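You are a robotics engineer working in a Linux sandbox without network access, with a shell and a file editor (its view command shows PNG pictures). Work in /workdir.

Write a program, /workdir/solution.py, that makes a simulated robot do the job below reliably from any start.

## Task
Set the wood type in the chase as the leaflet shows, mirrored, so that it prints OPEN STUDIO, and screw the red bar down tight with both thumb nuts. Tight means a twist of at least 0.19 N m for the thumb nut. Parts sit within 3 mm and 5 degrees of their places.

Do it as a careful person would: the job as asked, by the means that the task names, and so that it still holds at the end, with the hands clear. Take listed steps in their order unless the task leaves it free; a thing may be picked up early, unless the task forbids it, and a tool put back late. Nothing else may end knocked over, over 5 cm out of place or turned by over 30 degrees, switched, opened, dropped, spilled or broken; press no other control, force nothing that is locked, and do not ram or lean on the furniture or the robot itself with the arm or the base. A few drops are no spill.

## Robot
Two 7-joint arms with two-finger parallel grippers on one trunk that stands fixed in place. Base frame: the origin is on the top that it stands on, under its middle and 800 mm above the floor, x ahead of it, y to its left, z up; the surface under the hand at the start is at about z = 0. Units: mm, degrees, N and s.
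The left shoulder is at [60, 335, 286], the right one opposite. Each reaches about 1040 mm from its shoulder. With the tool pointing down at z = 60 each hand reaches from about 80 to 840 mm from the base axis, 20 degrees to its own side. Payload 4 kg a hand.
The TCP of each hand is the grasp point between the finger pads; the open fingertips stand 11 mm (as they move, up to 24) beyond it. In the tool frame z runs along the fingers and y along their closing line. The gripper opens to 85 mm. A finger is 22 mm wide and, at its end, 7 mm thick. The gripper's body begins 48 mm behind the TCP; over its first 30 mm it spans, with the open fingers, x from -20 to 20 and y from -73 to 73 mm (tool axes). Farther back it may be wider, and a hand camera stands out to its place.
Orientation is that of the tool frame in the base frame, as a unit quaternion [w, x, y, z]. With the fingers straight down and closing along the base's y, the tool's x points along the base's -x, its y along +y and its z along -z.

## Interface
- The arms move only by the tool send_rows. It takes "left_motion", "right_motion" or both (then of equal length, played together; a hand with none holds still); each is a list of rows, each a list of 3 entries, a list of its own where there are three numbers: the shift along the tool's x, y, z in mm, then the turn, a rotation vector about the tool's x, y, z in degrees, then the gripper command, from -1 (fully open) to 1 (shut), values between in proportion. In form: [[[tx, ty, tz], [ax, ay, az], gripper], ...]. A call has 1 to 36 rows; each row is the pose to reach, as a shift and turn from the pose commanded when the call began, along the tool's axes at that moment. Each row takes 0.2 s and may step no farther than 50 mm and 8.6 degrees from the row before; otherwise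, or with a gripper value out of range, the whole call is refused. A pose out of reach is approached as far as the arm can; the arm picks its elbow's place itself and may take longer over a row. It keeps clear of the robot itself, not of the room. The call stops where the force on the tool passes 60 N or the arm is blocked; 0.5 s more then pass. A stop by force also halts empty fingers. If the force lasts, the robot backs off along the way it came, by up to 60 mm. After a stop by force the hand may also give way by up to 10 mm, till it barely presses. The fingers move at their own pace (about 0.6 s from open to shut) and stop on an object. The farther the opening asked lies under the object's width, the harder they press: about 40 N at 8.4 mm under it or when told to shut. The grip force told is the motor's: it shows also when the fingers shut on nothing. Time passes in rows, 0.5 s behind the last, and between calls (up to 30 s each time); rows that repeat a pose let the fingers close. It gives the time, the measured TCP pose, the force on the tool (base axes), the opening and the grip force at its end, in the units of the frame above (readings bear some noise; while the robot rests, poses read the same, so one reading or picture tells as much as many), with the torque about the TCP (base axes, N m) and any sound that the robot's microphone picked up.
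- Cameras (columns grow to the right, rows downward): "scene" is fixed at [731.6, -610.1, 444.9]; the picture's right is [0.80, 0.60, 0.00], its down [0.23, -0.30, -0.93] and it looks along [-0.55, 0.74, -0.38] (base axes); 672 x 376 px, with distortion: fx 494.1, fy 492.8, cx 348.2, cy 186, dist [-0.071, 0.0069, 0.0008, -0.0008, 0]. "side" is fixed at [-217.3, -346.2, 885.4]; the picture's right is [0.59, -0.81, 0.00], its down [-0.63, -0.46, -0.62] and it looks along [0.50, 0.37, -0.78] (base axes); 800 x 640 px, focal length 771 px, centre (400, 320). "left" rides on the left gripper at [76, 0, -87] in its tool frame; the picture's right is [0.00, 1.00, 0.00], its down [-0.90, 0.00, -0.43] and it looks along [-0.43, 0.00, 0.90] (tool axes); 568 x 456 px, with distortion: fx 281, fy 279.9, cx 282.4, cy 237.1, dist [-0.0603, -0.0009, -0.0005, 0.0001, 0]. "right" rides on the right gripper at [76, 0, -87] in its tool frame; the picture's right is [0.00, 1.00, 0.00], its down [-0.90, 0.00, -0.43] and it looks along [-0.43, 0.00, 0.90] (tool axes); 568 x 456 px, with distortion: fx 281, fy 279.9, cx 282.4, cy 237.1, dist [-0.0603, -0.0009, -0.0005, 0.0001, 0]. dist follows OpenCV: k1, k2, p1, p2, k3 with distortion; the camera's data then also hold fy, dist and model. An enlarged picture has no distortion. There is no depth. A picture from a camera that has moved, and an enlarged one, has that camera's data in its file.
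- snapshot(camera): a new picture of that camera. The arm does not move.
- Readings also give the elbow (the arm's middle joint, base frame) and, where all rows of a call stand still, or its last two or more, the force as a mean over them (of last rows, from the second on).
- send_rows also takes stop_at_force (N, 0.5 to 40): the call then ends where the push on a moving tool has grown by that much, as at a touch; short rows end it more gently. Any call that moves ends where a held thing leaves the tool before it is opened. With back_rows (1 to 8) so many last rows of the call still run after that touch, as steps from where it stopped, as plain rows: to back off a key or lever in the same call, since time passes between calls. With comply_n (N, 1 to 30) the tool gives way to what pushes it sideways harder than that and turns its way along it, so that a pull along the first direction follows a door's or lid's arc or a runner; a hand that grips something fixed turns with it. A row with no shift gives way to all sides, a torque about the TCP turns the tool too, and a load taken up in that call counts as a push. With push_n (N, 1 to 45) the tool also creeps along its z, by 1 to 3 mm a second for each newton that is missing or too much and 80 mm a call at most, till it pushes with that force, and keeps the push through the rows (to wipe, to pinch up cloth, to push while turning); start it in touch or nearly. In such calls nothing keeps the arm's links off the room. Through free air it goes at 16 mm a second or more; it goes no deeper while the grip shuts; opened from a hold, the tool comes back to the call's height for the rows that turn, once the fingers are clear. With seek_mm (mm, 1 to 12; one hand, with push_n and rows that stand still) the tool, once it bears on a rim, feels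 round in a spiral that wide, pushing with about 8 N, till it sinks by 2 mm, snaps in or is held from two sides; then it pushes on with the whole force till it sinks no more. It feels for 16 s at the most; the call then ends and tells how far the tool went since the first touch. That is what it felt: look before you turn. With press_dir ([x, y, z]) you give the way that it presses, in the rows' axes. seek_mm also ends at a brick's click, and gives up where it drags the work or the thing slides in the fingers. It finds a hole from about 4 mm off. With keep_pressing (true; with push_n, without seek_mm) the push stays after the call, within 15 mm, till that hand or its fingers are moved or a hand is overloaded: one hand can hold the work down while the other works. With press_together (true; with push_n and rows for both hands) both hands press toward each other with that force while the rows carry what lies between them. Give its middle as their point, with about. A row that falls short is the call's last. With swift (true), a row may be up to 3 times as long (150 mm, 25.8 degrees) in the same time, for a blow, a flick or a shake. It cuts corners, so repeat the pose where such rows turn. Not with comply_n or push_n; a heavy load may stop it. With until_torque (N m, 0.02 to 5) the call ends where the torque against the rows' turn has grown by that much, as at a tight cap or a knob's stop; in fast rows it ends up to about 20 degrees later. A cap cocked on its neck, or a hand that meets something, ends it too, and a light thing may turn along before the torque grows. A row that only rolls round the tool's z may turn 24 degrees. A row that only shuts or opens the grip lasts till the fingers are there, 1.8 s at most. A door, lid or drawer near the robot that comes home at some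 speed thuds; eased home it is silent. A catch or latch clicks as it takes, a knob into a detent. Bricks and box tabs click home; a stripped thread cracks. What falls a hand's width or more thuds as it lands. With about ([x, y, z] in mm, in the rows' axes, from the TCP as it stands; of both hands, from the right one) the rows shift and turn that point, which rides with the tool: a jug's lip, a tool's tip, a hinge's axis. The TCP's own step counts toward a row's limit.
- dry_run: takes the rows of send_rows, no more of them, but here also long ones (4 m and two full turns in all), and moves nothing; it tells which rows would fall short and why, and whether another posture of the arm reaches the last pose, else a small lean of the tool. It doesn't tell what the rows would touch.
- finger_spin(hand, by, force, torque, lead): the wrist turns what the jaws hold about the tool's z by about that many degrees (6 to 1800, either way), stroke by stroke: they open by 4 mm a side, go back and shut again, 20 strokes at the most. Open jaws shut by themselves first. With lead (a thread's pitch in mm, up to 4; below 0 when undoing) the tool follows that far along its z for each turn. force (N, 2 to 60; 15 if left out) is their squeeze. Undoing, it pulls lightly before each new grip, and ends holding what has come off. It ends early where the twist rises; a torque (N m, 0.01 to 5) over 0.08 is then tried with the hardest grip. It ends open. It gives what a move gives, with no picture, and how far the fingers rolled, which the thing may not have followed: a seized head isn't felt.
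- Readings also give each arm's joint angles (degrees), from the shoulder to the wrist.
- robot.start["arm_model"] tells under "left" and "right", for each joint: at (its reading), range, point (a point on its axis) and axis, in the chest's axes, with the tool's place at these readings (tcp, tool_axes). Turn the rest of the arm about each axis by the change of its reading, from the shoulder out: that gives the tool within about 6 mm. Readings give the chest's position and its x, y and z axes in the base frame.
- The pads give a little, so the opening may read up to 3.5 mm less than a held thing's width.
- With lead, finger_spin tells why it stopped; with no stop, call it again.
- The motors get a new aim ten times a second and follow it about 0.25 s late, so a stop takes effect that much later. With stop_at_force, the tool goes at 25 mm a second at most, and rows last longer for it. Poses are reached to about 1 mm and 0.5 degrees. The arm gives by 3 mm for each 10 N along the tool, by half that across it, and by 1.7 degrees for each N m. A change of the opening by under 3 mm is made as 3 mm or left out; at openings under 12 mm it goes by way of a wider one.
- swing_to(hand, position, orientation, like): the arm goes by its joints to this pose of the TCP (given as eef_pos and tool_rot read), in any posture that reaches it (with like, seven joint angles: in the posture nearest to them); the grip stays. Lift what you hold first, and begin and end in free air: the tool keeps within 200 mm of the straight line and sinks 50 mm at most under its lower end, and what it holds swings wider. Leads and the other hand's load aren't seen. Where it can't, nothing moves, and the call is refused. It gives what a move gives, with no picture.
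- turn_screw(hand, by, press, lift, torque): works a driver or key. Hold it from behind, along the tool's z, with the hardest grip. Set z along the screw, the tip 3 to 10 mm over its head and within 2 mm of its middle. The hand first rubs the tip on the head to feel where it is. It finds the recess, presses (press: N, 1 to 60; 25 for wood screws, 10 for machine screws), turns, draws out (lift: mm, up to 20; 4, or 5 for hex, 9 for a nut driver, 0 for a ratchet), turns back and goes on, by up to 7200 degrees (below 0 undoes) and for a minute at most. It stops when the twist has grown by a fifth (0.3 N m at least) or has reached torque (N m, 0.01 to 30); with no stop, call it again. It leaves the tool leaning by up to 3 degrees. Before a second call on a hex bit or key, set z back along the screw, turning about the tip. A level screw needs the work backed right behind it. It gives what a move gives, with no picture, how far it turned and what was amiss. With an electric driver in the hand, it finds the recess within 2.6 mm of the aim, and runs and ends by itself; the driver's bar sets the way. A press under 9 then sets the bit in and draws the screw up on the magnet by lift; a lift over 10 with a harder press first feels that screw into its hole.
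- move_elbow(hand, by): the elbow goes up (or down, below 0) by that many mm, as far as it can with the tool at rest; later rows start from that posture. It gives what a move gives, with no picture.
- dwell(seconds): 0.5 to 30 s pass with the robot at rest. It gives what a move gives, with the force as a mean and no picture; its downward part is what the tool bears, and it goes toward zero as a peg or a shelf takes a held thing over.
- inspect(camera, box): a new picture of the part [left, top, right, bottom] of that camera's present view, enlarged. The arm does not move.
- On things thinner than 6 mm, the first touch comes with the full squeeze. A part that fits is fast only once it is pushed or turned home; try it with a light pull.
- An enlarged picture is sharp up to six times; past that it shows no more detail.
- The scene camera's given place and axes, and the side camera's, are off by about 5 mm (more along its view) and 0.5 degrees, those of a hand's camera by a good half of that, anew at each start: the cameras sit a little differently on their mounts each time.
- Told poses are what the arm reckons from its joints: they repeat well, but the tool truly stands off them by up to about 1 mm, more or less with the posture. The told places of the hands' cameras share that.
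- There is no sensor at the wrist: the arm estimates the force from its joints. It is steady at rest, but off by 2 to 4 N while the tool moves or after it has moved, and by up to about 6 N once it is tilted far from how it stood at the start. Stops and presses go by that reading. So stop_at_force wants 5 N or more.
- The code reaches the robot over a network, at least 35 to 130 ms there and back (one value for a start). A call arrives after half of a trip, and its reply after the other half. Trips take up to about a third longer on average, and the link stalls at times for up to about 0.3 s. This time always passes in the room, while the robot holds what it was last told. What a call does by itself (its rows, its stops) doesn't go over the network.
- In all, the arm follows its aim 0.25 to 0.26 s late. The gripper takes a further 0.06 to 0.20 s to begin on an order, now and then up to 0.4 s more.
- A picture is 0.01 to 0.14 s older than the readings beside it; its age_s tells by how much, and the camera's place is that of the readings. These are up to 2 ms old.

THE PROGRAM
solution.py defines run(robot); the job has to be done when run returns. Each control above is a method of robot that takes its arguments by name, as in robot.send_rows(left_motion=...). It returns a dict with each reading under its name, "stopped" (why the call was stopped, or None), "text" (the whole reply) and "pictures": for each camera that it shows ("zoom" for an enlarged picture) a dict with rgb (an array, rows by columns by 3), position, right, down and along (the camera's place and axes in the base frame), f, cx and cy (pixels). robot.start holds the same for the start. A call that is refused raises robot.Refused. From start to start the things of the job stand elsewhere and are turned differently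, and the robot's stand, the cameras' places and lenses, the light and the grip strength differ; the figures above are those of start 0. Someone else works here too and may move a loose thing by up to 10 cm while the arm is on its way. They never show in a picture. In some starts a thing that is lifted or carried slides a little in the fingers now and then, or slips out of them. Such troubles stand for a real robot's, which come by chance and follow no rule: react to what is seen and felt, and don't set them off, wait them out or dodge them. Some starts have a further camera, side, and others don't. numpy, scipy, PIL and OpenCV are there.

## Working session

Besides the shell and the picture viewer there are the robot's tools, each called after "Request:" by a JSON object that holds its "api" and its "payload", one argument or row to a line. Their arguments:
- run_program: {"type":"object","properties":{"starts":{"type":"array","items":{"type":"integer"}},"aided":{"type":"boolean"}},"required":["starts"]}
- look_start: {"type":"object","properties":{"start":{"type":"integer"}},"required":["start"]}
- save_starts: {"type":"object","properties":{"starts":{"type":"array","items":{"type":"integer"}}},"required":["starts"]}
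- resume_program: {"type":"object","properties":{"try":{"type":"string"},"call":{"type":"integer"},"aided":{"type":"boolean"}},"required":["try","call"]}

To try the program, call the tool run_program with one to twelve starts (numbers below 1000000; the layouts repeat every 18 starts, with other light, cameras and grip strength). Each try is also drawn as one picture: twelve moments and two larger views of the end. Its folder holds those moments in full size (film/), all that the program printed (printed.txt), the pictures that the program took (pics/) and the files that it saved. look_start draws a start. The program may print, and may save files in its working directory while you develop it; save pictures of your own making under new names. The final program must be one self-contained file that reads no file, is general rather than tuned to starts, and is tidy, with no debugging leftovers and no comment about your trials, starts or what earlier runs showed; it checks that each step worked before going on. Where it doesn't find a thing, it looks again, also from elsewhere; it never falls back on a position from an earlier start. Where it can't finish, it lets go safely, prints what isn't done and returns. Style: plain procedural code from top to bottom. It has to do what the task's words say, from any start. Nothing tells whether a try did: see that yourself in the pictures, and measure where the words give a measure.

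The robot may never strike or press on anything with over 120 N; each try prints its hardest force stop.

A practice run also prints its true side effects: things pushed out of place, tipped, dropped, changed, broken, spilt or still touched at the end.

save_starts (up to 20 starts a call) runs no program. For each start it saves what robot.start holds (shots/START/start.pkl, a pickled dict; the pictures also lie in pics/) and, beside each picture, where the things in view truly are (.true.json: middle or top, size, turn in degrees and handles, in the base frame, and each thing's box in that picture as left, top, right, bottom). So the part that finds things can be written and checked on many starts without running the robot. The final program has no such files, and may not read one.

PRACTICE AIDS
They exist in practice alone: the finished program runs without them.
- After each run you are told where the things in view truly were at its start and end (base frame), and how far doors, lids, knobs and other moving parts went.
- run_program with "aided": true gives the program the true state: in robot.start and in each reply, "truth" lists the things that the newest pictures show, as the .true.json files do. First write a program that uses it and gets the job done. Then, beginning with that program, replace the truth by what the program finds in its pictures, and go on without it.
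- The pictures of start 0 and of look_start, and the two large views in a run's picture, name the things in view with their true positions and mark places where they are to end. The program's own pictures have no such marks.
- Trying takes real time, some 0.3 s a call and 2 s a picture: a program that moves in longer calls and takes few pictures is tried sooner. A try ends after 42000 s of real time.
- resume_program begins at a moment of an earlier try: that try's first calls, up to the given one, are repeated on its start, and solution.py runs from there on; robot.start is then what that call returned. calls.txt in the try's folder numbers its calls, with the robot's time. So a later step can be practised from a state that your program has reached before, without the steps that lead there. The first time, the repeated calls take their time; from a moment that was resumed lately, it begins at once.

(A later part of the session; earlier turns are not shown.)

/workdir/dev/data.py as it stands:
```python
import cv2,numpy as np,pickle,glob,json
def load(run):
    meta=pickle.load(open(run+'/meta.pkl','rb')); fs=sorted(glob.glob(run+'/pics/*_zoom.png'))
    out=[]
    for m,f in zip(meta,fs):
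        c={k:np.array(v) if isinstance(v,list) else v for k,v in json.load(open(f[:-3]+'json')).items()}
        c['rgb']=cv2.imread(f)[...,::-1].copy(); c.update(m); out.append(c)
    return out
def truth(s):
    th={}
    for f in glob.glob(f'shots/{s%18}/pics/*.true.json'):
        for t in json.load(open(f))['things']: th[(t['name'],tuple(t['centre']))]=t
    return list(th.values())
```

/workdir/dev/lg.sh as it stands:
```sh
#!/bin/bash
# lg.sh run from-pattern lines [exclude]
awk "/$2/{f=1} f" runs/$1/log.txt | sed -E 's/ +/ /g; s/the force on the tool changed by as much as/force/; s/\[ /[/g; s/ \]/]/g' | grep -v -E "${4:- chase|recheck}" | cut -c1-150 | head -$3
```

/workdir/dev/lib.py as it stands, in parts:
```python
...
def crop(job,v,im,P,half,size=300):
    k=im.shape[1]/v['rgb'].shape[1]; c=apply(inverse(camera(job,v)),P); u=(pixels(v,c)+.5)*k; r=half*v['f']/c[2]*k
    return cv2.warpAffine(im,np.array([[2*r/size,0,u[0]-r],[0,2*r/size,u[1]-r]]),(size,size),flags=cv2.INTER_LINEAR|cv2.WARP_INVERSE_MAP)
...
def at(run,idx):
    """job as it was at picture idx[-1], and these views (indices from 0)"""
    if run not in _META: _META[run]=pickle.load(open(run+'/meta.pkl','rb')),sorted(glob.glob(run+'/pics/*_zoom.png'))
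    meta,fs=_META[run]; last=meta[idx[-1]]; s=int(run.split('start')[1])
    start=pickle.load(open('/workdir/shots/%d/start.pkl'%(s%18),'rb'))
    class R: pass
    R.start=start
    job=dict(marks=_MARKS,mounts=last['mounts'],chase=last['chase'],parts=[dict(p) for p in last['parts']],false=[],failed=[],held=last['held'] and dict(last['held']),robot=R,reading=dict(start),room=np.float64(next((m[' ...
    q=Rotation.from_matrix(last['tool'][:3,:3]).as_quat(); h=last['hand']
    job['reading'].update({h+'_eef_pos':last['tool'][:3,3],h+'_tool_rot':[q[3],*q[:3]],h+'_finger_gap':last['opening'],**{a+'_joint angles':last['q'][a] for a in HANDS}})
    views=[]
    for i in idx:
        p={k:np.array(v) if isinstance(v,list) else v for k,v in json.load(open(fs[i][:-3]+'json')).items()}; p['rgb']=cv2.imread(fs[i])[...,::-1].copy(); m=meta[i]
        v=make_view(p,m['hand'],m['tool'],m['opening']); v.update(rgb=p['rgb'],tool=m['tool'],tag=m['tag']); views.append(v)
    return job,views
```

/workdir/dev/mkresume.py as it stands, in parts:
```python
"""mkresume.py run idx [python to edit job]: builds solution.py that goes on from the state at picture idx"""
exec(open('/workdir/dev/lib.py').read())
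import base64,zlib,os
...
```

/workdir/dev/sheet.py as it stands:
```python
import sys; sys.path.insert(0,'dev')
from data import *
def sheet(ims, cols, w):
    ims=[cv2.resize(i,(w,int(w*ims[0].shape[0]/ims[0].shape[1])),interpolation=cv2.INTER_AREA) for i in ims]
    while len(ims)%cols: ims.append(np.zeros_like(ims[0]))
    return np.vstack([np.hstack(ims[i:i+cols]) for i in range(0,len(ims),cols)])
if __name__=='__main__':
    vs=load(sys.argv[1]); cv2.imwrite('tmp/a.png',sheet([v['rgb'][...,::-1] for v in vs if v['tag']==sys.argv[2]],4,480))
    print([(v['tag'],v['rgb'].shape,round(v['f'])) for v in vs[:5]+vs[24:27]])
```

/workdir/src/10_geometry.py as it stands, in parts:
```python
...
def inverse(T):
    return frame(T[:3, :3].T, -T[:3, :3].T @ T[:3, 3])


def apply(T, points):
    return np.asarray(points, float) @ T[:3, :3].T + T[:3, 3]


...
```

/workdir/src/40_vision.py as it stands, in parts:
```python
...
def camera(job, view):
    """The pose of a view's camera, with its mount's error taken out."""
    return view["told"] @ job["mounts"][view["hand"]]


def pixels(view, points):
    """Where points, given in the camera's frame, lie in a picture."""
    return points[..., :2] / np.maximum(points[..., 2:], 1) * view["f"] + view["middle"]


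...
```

View /workdir/tmp/a.png

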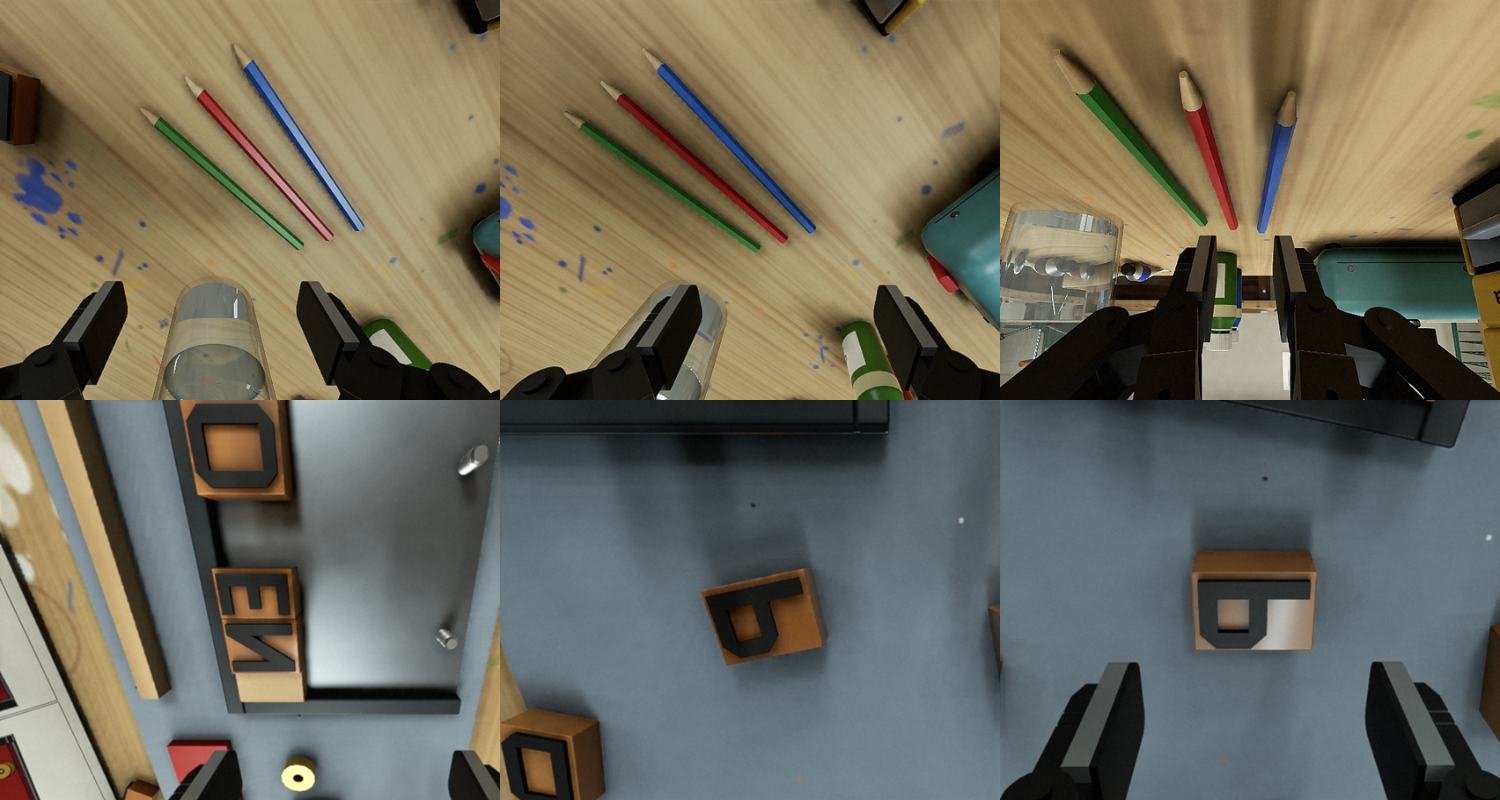

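```bash
cd /workdir && sed -i "s#sorted(glob.glob(run+'/pics/\*_zoom.png'))#sorted(glob.glob(run+'/pics/*_zoom.png'),key=lambda f:int(f.split('/')[-1].split('_')[0]))#" dev/lib.py && dev/lg.sh 023_start39 "nut step 1" 75 "recheck| chase|reach|gripped|no route" | cut -c1-125 | head -60
```

```text
[1143 #157] nut step 1 [364.59 -160.29 15.5]
[1159 #159] recognise nut as nut 0.84 0.8 [0.01 -0.02 0.25 -0. -0. 119.64] 0
[1159 #159] plan nut final 0.0 21
[1180 #161] load [0.64 0.54] [-0.34 1.27 0.08 -0. 0.05 -0.]
[1190 #161] landing nut [-0.67 -0.54 -0.61] [-2.0, -4.4, 0.8]
[1252 #161] spin None 880.0 None 2.1
[1256 #161] nut step 2 [192.05 56.49 32.49]
[1288 #164] misfit [-0.18 -0.09 4.66] 0.56
[1364 #165] spin None 900.0 None 2.7
[1374 #165] nut step 3 [192.04 57.48 29.46]
[1381 #167] misfit [-0.18 0.17 2.06] 0.3
[1426 #168] spin the twist at the wrist rose to the torque asked for 389.0 None 1.8
[1434 #168] nut step 4 [191. 57.53 27.76]
[1437 #170] misfit [-0.09 0.09 0.52] 0.34
[1437 #170] nut step 1 [287.01 408.94 15.5]
[1446 #172] recognise nut as nut 0.79 0.78 [-0.3 -0.11 -0.21 -3.86 0.29 -135.55] 3
[1446 #172] plan nut staged 1.2 11
[1477 #173] send left stopped in row 5 (left hand): the held thing left the tool; the commanded p [] F [3.9, -1.0, -2.7] off 
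[1477 #173] SLIPPED nut [286.35 409.4 60.87]
[1480 #173] nut step 2 None
[1490 #189] found nut 0.62 [290.11 428.6 9.95] 86
[1490 #189] nut step 3 [290.11 428.6 9.95]
[1506 #191] recognise nut as nut 0.72 0.57 [1.95 0.37 -0.52 7.53 -0. -76.66] 93
[1506 #191] plan nut staged 5.36 1
[1542 #192] nut step 4 [291.91 426.91 11.2]
[1553 #194] recognise nut as nut 0.81 0.12 [3.76 -7.97 -13.38 -97.08 -15.08 57.92] 0
[1553 #194] plan nut staged 0.0 10
[1583 #195] send left stopped in row 5 (left hand): the held thing left the tool; the commanded p [] F [1.5, -1.3, 0.1] off 0
[1583 #195] SLIPPED nut [290.91 439.87 52.07]
[1586 #195] nut step 5 None
[1593 #207] found nut 0.87 [289.14 441.56 3.73] 0
[1593 #207] nut step 6 [289.53 441.47 6.5]
[1602 #209] recognise nut as nut 0.82 0.82 [0.75 -0.22 0.23 -5.02 -8.51 24.37] 10
[1602 #209] plan nut staged 0.0 10
[1635 #211] load [0.72 0.55] [0.77 0.25 0.07 0. 0.06 0.04]
[1646 #211] landing nut [-0.34 0.13 0.4] [1.7, -0.9, 0.6]
[1649 #211] nut step 7 [349.72 280.09 15.53]
[1652 #213] recognise nut as nut 0.78 0.54 [-1.95 -1.54 -2.13 -7.83 11.82 153.3] 10
[1652 #213] plan nut final 0.0 10
[1682 #215] load [0.44 0.49] [-6.24 -0.28 0.01 0.01 19.99 -0.04]
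[1691 #215] landing nut [-0.04 0.47 -0.13] [-1.0, -1.4, 0.0]
[1716 #215] spin the grip shut on nothing 300.0 None 1.2
[1723 #215] nut step 8 [190.04 144.37 33.87]
[1738 #217] misfit [-0.35 -0.24 5.68] 0.19
[1766 #218] spin the grip shut on nothing 0.0 None -3.9
[1770 #218] nut step 9 [191. 149.22 37.08]
[1781 #220] recognise nut as nut 0.84 0.52 [0.94 -2.8 -10.11 11.81 10.55 -93.69] 14
[1781 #220] misfit [0.37 0.53 -0.52] 14.12
[1781 #220] plan nut final 0.92 4
[1813 #222] load [0.67 0.63] [0. 0.61 -0.05 0. -0.05 0.01]
[1823 #222] landing nut [-0.05 1.17 0.26] [0.1, -0.1, -0.2]
[1844 #222] spin the grip shut on nothing 210.0 None 0.7
[1849 #222] nut step 10 [191.87 147.12 34.76]
[1860 #224] recognise nut as nut 0.84 0.59 [2.45 0.77 -7.52 15.04 -8.89 -104.64] 15
[1860 #224] misfit [0.68 -1.26 -0.26] 15.08
[1860 #224] plan nut final 0.92 2
[1892 #226] load [0.52 0.49] [-0.06 0.24 0.01 -0. -0.01 0.01]
[1901 #226] landing nut [-0.31 -0.26 -0.09] [-1.1, -2.0, 0.6]
[1924 #226] spin the grip shut on nothing 240.0 None 1.1
[1930 #226] nut step 11 [190.61 144.53 34.01]
```

```bash
cd /workdir && cat > dev/x.py <<'EOF'
exec(open('/workdir/dev/lib.py').read())
ims=[]
for run,idx in(('runs/023_start36',(295,296)),('runs/023_start39',(211,212,213,214,215,216,217,218,219,221,223,225,226))):
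  for i in idx:
    job,views=at(run,[i]); v=views[0]; j2=at(run,[i+2 if i in(295,211,215,218) else i+1])[0]
    if job['held']: P=(v['tool']@job['held']['pose'])[:3,3]
    else: P=min((p['pose'][:3,3] for p in job['parts'] if p['kind']=='nut' and p['pose'] is not None),key=lambda p:norm(pixels(v,apply(inverse(camera(job,v)),p))-(284,228)))
    im=crop(job,v,v['rgb'][...,::-1],P,28,270); cv2.putText(im,str(i+1),(4,16),0,0.6,(0,255,0),2); ims.append(im)
cv2.imwrite('tmp/a.png',np.vstack([np.hstack(ims[i:i+5]) for i in range(0,15,5)]))
EOF
python3 dev/x.py
```

```text
(no output)
```

View /workdir/tmp/a.png

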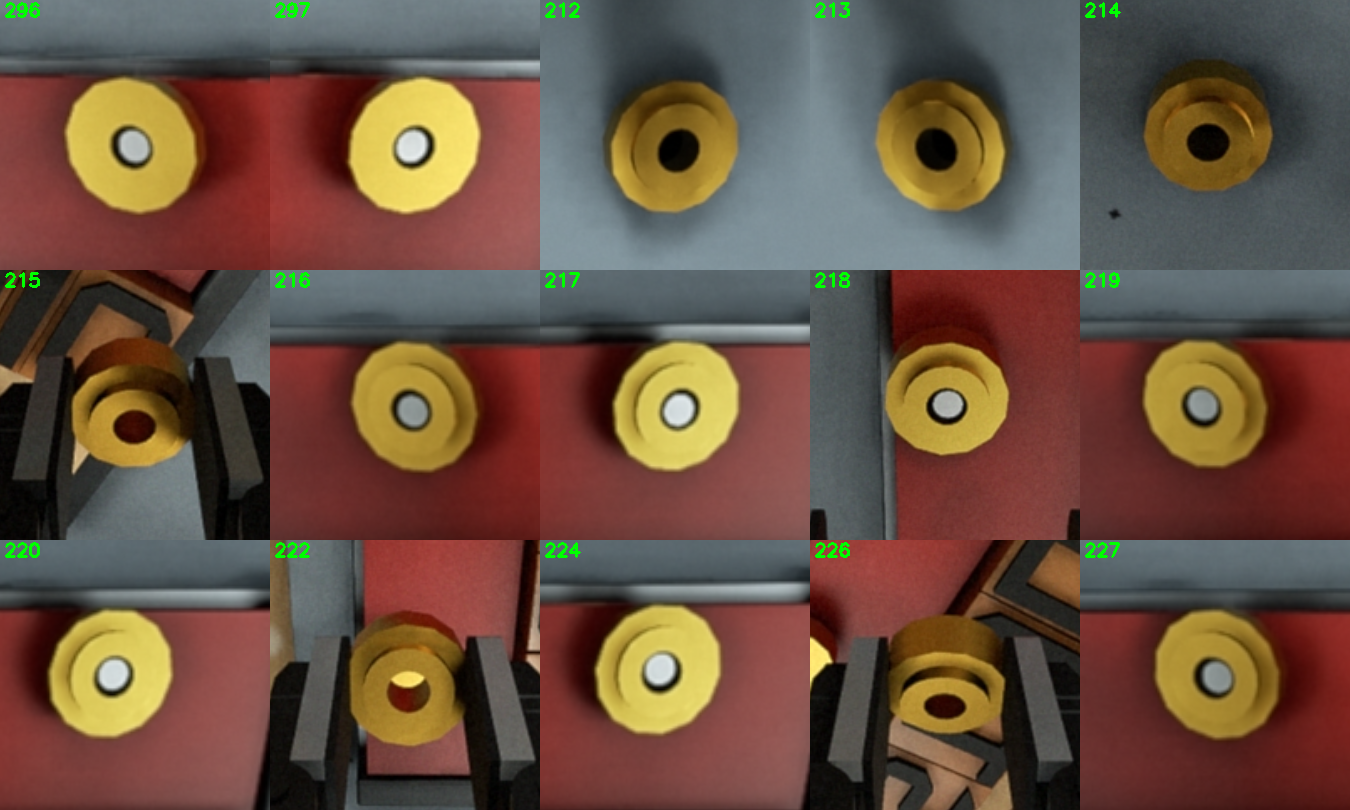

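```bash
cd /workdir && wc -l src/*.py dev/debug.py
```

```text
   51 src/00_head.py
   63 src/10_geometry.py
   84 src/20_arm.py
  171 src/25_space.py
  113 src/30_models.py
  110 src/40_vision.py
   64 src/45_search.py
  103 src/48_find.py
  109 src/50_survey.py
   37 src/55_room.py
  204 src/60_parts.py
   57 src/65_forme.py
  152 src/70_plan.py
  278 src/80_hands.py
  128 src/90_run.py
   29 dev/debug.py
 1753 total
```

```bash
cd /workdir && cat src/00_head.py src/10_geometry.py src/20_arm.py src/25_space.py
```

```text
"""Sets OPEN STUDIO in wood type, mirrored, in the chase and screws the red bar down. Units: mm, degrees, N."""
from itertools import product

import cv2
import numpy as np
from numpy.linalg import norm
from scipy.optimize import least_squares
from scipy.spatial import KDTree
from scipy.spatial.transform import Rotation

X, Y, Z = np.eye(3)

# The robot.
HANDS = ("right", "left")
SIDE = {"right": -1, "left": 1}
DOWN = np.diag([-1.0, 1.0, -1.0])
JOINT_LIMITS = np.array([160, 110, 75, 144, 130, 112, 165])
MAST = (((0, 0, 0), (0, 0, 50), 54), ((-100, -24, 92), (68, 24, 92), 16), ((-10, 0, 100), (-10, 0, 900), 35))
OPEN, SHUT = 85, 0
HOVER, LIFT = 55, 45

# The things. A part's frame is at its middle, with y toward a letter's top. The chase's frame is at the middle of its
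# floor, with x toward the head wall.
WIDTHS = {"O": 34, "P": 30, "E": 26, "N": 33, "S": 29, "T": 28, "U": 31, "D": 32, "I": 13}
SIZES = {letter: (width, 42, 23) for letter, width in WIDTHS.items()}
SIZES.update(spacer=(22, 42, 16), strip=(169, 13, 16), bar=(169, 46, 9), nut=(26, 26, 13), chase=(161, 194, 12))
FACED = [*WIDTHS, "nut"]
RELIEF, COLLAR, WALL, BOARD, FLOOR, HEAD, INNER = 3, 3, 12, 9, 12, 68.5, 85
STUDS = np.array([(-64.6, -44, 21.7), (-64.6, 44, 21.7)])
BOARD_BOX = np.array([(-100, -310, -FLOOR), (160, 310, BOARD - FLOOR)])
CHASE_BOXES = np.array([((HEAD, -97, -3), (80.5, 97, WALL)), ((-80.5, -97, -3), (HEAD, -INNER, WALL)),
                        ((-80.5, INNER, -3), (HEAD, 97, WALL))] + [(top - (4, 4, top[2]), top + (4, 4, 0)) for top in STUDS])

# The forme: its lines from the robot's right to its left, the twist that the nuts get (N m) and their thread's pitch.
LINES = (["spacer", *"OPEN", "spacer"], [*"STUDIO"])
TIGHT, PITCH = 0.28, 1.25

# How the stations of a survey are shifted, to look again from elsewhere.
OFFSETS = ((0, 0), (30, -50), (-40, 40))

# A picture is read into maps: eight for the directions of edges, then one for each colour.
INK, WOOD, PALE, BRASS, RED = range(8, 13)

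# How firmly a fit holds a pose's shifts and turns.
FREE = (0.05,) * 6
FLAT = (0.05, 0.05, 0.05, 100, 100, 0.05)
LEVEL = (0.05, 0.05, 100, 100, 100, 0.05)

# The turns that bring each side of a box up, its face first.
FACES = [Rotation.from_euler("xy", angles, degrees=True).as_matrix()
         for angles in ((0, 0), (0, 90), (0, -90), (90, 0), (-90, 0), (180, 0))]
# ---------------------------------------------------------------- geometry

def turn(axis, degrees):
    return cv2.Rodrigues(np.radians(degrees) * np.asarray(axis, float))[0]


def turn_vector(R):
    return Rotation.from_matrix(R).as_rotvec(degrees=True)


def frame(R=np.eye(3), p=(0, 0, 0)):
    T = np.eye(4)
    T[:3, :3], T[:3, 3] = R, p
    return T


def shift(x=0, y=0, z=0):
    return frame(p=(x, y, z))


def twist(x):
    """The pose of a shift (mm) and a rotation vector (degrees)."""
    return frame(turn(x[3:6], 1), x[:3])


def inverse(T):
    return frame(T[:3, :3].T, -T[:3, :3].T @ T[:3, 3])


def apply(T, points):
    return np.asarray(points, float) @ T[:3, :3].T + T[:3, 3]


def apart(A, B):
    """The distance (mm) and the angle (degrees) between two poses."""
    return norm(A[:3, 3] - B[:3, 3]), norm(turn_vector(A[:3, :3].T @ B[:3, :3]))


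def heading(T):
    return np.degrees(np.arctan2(T[1, 0] - T[0, 1], T[0, 0] + T[1, 1]))


def slope(direction):
    """The angle of a unit vector from straight up."""
    return np.degrees(np.arccos(np.clip(direction[2], -1, 1)))


def corners(low, high):
    return np.array(list(product(*zip(low, high))), float)


def box_distance(points, low, high):
    """The signed distance of points from a box."""
    out = np.maximum(low - points, points - high)
    return norm(np.maximum(out, 0), axis=-1) + np.minimum(out.max(-1), 0)


def box_surface(low, high, step):
    axes = [np.linspace(a, b, int((b - a) / step) + 2) for a, b in zip(low, high)]
    grid = np.stack(np.meshgrid(*axes), -1).reshape(-1, 3)
    return grid[((grid == low) | (grid == high)).any(1)]


# ---------------------------------------------------------------- arm model

def chain(job, hand, angles):
    """The tool's pose and each joint's place and axis at these joint angles."""
    model = job["robot"].start["arm_model"][hand]
    T = frame(np.array(job["reading"]["chest axes"]).T, job["reading"]["chest position"])
    places, axes = [], []
    for angle, at, point, axis in zip(angles, model["at"], model["point"], model["axis"]):
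        places.append(T[:3, :3] @ point + T[:3, 3])
        axes.append(T[:3, :3] @ axis)
        R = turn(axis, angle - at)
        T = T @ frame(R, point - R @ point)
    return T @ frame(np.array(model["tool_axes"]).T, model["tcp"]), np.array(places), np.array(axes)


def track(job, hand, angles, goal, rounds=3):
    """The joint angles that reach a near pose with the least motion, as the arm's controller does; or None."""
    angles = np.array(angles, float)
    for _ in range(rounds):
        T, places, axes = chain(job, hand, angles)
        error = np.r_[(goal[:3, 3] - T[:3, 3]) / 300, cv2.Rodrigues(goal[:3, :3] @ T[:3, :3].T)[0][:, 0]]
        J = np.r_[np.cross(axes, T[:3, 3] - places).T / 300, axes.T]
        angles += np.degrees(J.T @ np.linalg.solve(J @ J.T + 1e-4 * np.eye(6), error))
    return angles if norm(error) < 0.03 else None


def comfortable(angles, spare=0):
    """Whether the elbow is up and all joints are clear of their ends."""
    return (angles is not None and (np.abs(angles) <= JOINT_LIMITS - spare * np.array([1, 0, 1, 0.1, 1, 0.5, 1])).all()
            and angles[1] > -12 and angles[3] > 14 + spare / 2)


def posture(job, hand, goal):
    """The joint angles that reach a pose with the elbow on top, or None."""
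    upright, places, axes = chain(job, hand, np.zeros(7))
    upper, fore, wrist = np.diff([places[1, 2], places[3, 2], places[5, 2], upright[2, 3]])
    reach = apply(goal, (0, 0, -wrist)) - places[1]
    span = norm(reach)
    if not upper - fore < span < upper + fore:
        return None
    azimuth = np.degrees(np.arctan2(reach[1], reach[0]))
    lean = slope(reach / span) - np.degrees(np.arccos((upper ** 2 + span ** 2 - fore ** 2) / (2 * upper * span)))
    bend = np.degrees(np.arccos((span ** 2 - upper ** 2 - fore ** 2) / (2 * upper * fore)))
    rest = (turn(Z, azimuth) @ turn(Y, lean + bend)).T @ goal[:3, :3] @ upright[:3, :3].T
    swivel = (np.degrees(np.arctan2(rest[1, 2], rest[0, 2])) + 90) % 180 - 90
    rest = turn(Z, -swivel) @ rest
    angles = np.array([azimuth, lean, 0, bend, swivel, np.degrees(np.arctan2(rest[0, 2], rest[2, 2])),
                       np.degrees(np.arctan2(rest[1, 0], rest[1, 1]))])
    angles[::2] *= np.sign(axes[::2, 2])
    angles = track(job, hand, angles, goal, 4)
    return angles if comfortable(angles, 12) else None


def tool_pose(job, hand):
    w, x, y, z = job["reading"][hand + "_tool_rot"]
    return frame(Rotation.from_quat([x, y, z, w]).as_matrix(), job["reading"][hand + "_eef_pos"])


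def joint_angles(job, hand):
    return np.array(job["reading"][hand + "_joint angles"])


def finger_gap(job, hand):
    return job["reading"][hand + "_finger_gap"]


def finger_tip(opening):
    """How far the fingertips stand beyond the TCP: they swing on links 57.5 mm long."""
    return np.sqrt(57.5 ** 2 - (opening / 2 - 5.7) ** 2) - 33


def hand_boxes(opening):
    """The hand as boxes (low and high corner) in the tool frame. The two pads come first."""
    tip, y = finger_tip(opening), opening / 2
    finger = [((-11, y, tip - 38), (11, y + 7.5, tip)), ((-7.5, y, tip - 38), (7.5, y + 13.5, tip - 6)),
              ((-14, y - 4, tip - 60), (14, y + 31, tip - 38))]
    boxes = []
    for low, high in finger:
        boxes += [(low, high), ((low[0], -high[1], low[2]), (high[0], -low[1], high[2]))]
    boxes += [((-20, -62 - y / 4, -96), (20, 62 + y / 4, -46)), ((-47, -42, -150), (38, 42, -82)),
              ((38, -24, -125), (98, 24, -82)), ((35, -46, -170), (79, 46, -136)), ((-44, -44, -350), (44, 44, -150))]
    return np.array(boxes, float)




# ---------------------------------------------------------------- free space

def part_boxes(kind):
    half = np.array(SIZES[kind]) / 2
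    if kind in WIDTHS:
        return [(-half, half - RELIEF * Z), ((2.3, 2.3, 0) - half, half - (2.3, 2.3, 0))]
    return [(-half, half)]


def solids(job, but=None):
    """The chase and the parts whose places are known, each as a pose and a box's corners."""
    return [(job["chase"], *box) for box in CHASE_BOXES if job["chase"] is not None] + [
        (part["pose"], *box) for part in job["parts"] if part is not but and part["pose"] is not None
        for box in part_boxes(part["kind"])]


def ground(job, points):
    """The height of the table, the board or the chase's floor under points."""
    if job["chase"] is None:
        return np.full(len(points), FLOOR)
    local = apply(inverse(job["chase"]), points)[:, :2]
    on_board = box_distance(local, BOARD_BOX[0, :2], BOARD_BOX[1, :2]) < 0
    return np.where((np.abs(local) < np.array(SIZES["chase"][:2]) / 2).all(1), FLOOR, BOARD * on_board)


def obstacles(job, hand, but=None):
    """What a hand must keep clear of, as balls (middle and radius): the things, the room and the parked robot."""
    groups = [(apply(T, box_surface(low, high, 4)), 0) for T, low, high in solids(job, but)] + [(job["room"], 4)]
    if job["chase"] is not None:
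        rim = box_surface(*BOARD_BOX, 4)
        groups.append((apply(job["chase"], rim[box_distance(rim[:, :2], *BOARD_BOX[:, :2]) > -1]), 0))
    groups += [(box_surface(low, high, 10), radius) for low, high, radius in MAST]
    for arm in HANDS:
        tool, places, _ = chain(job, arm, posture(job, arm, parking(arm)))
        groups.append((np.linspace(places[1] * (1, 1, 0), places[1], 16), 60))
        if arm != hand:
            joints = [places[1], places[3], places[5], tool[:3, 3]]
            groups += [(np.linspace(a, b, 20), radius) for a, b, radius in zip(joints, joints[1:], (72, 65, 110))]
    return np.vstack([np.c_[points, np.full(len(points), radius)] for points, radius in groups])


def clearance(job, balls, tool, boxes):
    """How far boxes in the tool's frame stay from the balls and the ground, up to 30 mm."""
    local = apply(inverse(tool), balls[:, :3])
    points = apply(tool, np.vstack([corners(*box) for box in boxes]))
    gap = min((points[:, 2] - ground(job, points)).min(), 30)
    near = box_distance(local, boxes[:, 0].min(0), boxes[:, 1].max(0)) - balls[:, 3] < gap
    local, radii = local[near], balls[near, 3]
    return min((box_distance(local, *box) - radii).min(initial=gap) for box in boxes)


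def load_boxes(job, hand):
    """The hand as it is, with what it holds."""
    boxes = hand_boxes(finger_gap(job, hand))
    if job["held"] is None or job["held"]["hand"] != hand:
        return boxes
    half = np.array(SIZES[job["held"]["kind"]]) / 2
    points = apply(job["held"]["pose"], corners(-half, half))
    return np.vstack([boxes, [(points.min(0), points.max(0))]])


# ---------------------------------------------------------------- moving

def line(start, goal, step=45, long_way=False):
    """Poses at even steps from one pose to another. The long way, the tool rolls round the other side."""
    change = start[:3, :3].T @ goal[:3, :3]
    roll = heading(change)
    lean = turn_vector(change @ turn(Z, -roll))
    roll -= long_way * np.copysign(360, roll)
    count = int(max(norm(goal[:3, 3] - start[:3, 3]) / step, (abs(roll) + norm(lean)) / 8.3)) + 1
    return [frame(start[:3, :3] @ turn(lean, k) @ turn(Z, roll * k), (1 - k) * start[:3, 3] + k * goal[:3, 3])
            for k in np.arange(1, count + 1) / count]


def send(job, hand, poses, opening=None, **options):
    """Moves the tool through poses, with a new opening if one is given. Tells whether nothing stopped it."""
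    if opening is not None:
        job["opening"][hand] = opening
    grip = float(np.clip(1 - job["opening"][hand] / 42.5, -1, 1))
    for first in range(0, len(poses), 36):
        steps = inverse(tool_pose(job, hand)) @ np.array(poses[first:first + 36])
        rows = [[T[:3, 3].tolist(), turn_vector(T[:3, :3]).tolist(), grip] for T in steps]
        job["reading"] = job["robot"].send_rows(**{hand + "_motion": rows}, **options)
        if job["reading"]["stopped"]:
            return False
    return True


def straight(job, hand, goal, step=25, opening=None, **options):
    return send(job, hand, line(tool_pose(job, hand), goal, step) + [goal], opening, **options)


def set_fingers(job, hand, opening):
    send(job, hand, [tool_pose(job, hand)] * 2, opening)


def settle(job, hand, goal):
    """Takes out what is left of a move's error. For free air only."""
    for _ in range(4):
        distance, angle = apart(tool_pose(job, hand), goal)
        if distance < 0.25 and angle < 0.15:
            break
        straight(job, hand, goal)


def route(job, hand, goal):
    """Poses that lead to a goal clear of everything and within the joints' ranges, or None."""
    start, balls, boxes = tool_pose(job, hand), obstacles(job, hand), load_boxes(job, hand)
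    needed = min(12, clearance(job, balls, start, boxes) - 1, clearance(job, balls, goal, boxes) - 1)
    ways = [[]]
    for height, hub in product((0, 200, 300), (None, (380, 0), (400, 250 * SIDE[hand]), (400, -150 * SIDE[hand]))):
        up, over = (shift(z=max(height - T[2, 3], 0)) @ T for T in (start, goal))
        middle = [frame(turn(Z, heading(T @ frame(DOWN))) @ DOWN, (*hub, max(height, 130))) for T in (up, over)] if hub else []
        ways.append([up, *middle, over])
    for way, long_way in product(ways, (False, True)):
        stops = [start, *way, goal]
        poses = [T for k, (a, b) in enumerate(zip(stops, stops[1:])) if max(apart(a, b)) > 0.01
                 for T in line(a, b, 35, long_way and k == len(way) // 2)]
        angles = joint_angles(job, hand)
        for T in poses:
            before, angles = angles, track(job, hand, angles, T)
            if not comfortable(angles) or np.abs(angles - before).max() > 25 or clearance(job, balls, T, boxes) < needed:
                break
        else:
            return poses
    return None


def swing(job, hand, goal):
    """Goes to a high pose by the joints, ending with the elbow on top."""
    x, y, z, w = Rotation.from_matrix(goal[:3, :3]).as_quat()
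    job["reading"] = job["robot"].swing_to(hand=hand, position=goal[:3, 3].tolist(), orientation=[w, x, y, z],
                                           like=posture(job, hand, goal).tolist())


def go(job, hand, goal, opening=None):
    """Travels to a pose in free air. Tells whether the tool got there."""
    if abs(joint_angles(job, hand)[2]) > 30 and joint_angles(job, hand)[1] > 15:
        job["reading"] = job["robot"].move_elbow(hand=hand, by=300)
    poses = route(job, hand, goal)
    if poses is None or not send(job, hand, poses + [goal] * 2, opening):
        return False
    distance, angle = apart(tool_pose(job, hand), goal)
    return distance < 4 and angle < 3


def side_pose(hand, x, y, z=350):
    """The tool pointing down, on the hand's own side for y above zero, with its camera looking outward."""
    return frame(turn(Z, 90 * SIDE[hand]) @ DOWN, (x, y * SIDE[hand], z))


def parking(hand):
    return side_pose(hand, 420, 570, 300)


def park(job, hand):
    """Takes a hand up and out to its own side, and leaves its arm with the elbow on top."""
    home = parking(hand)
    if apart(tool_pose(job, hand), home)[0] > 10 and not go(job, hand, home):
        straight(job, hand, shift(z=max(home[2, 3] - tool_pose(job, hand)[2, 3], 0)) @ tool_pose(job, hand), 45)
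    if apart(tool_pose(job, hand), home)[0] > 10 or not comfortable(joint_angles(job, hand), 35):
        swing(job, hand, home)


def use(job, hand):
    """Gets ready to work with a hand: parks the other, and this one too if its arm is badly bent."""
    park(job, HANDS[hand == HANDS[0]])
    if not comfortable(joint_angles(job, hand)):
        park(job, hand)
```

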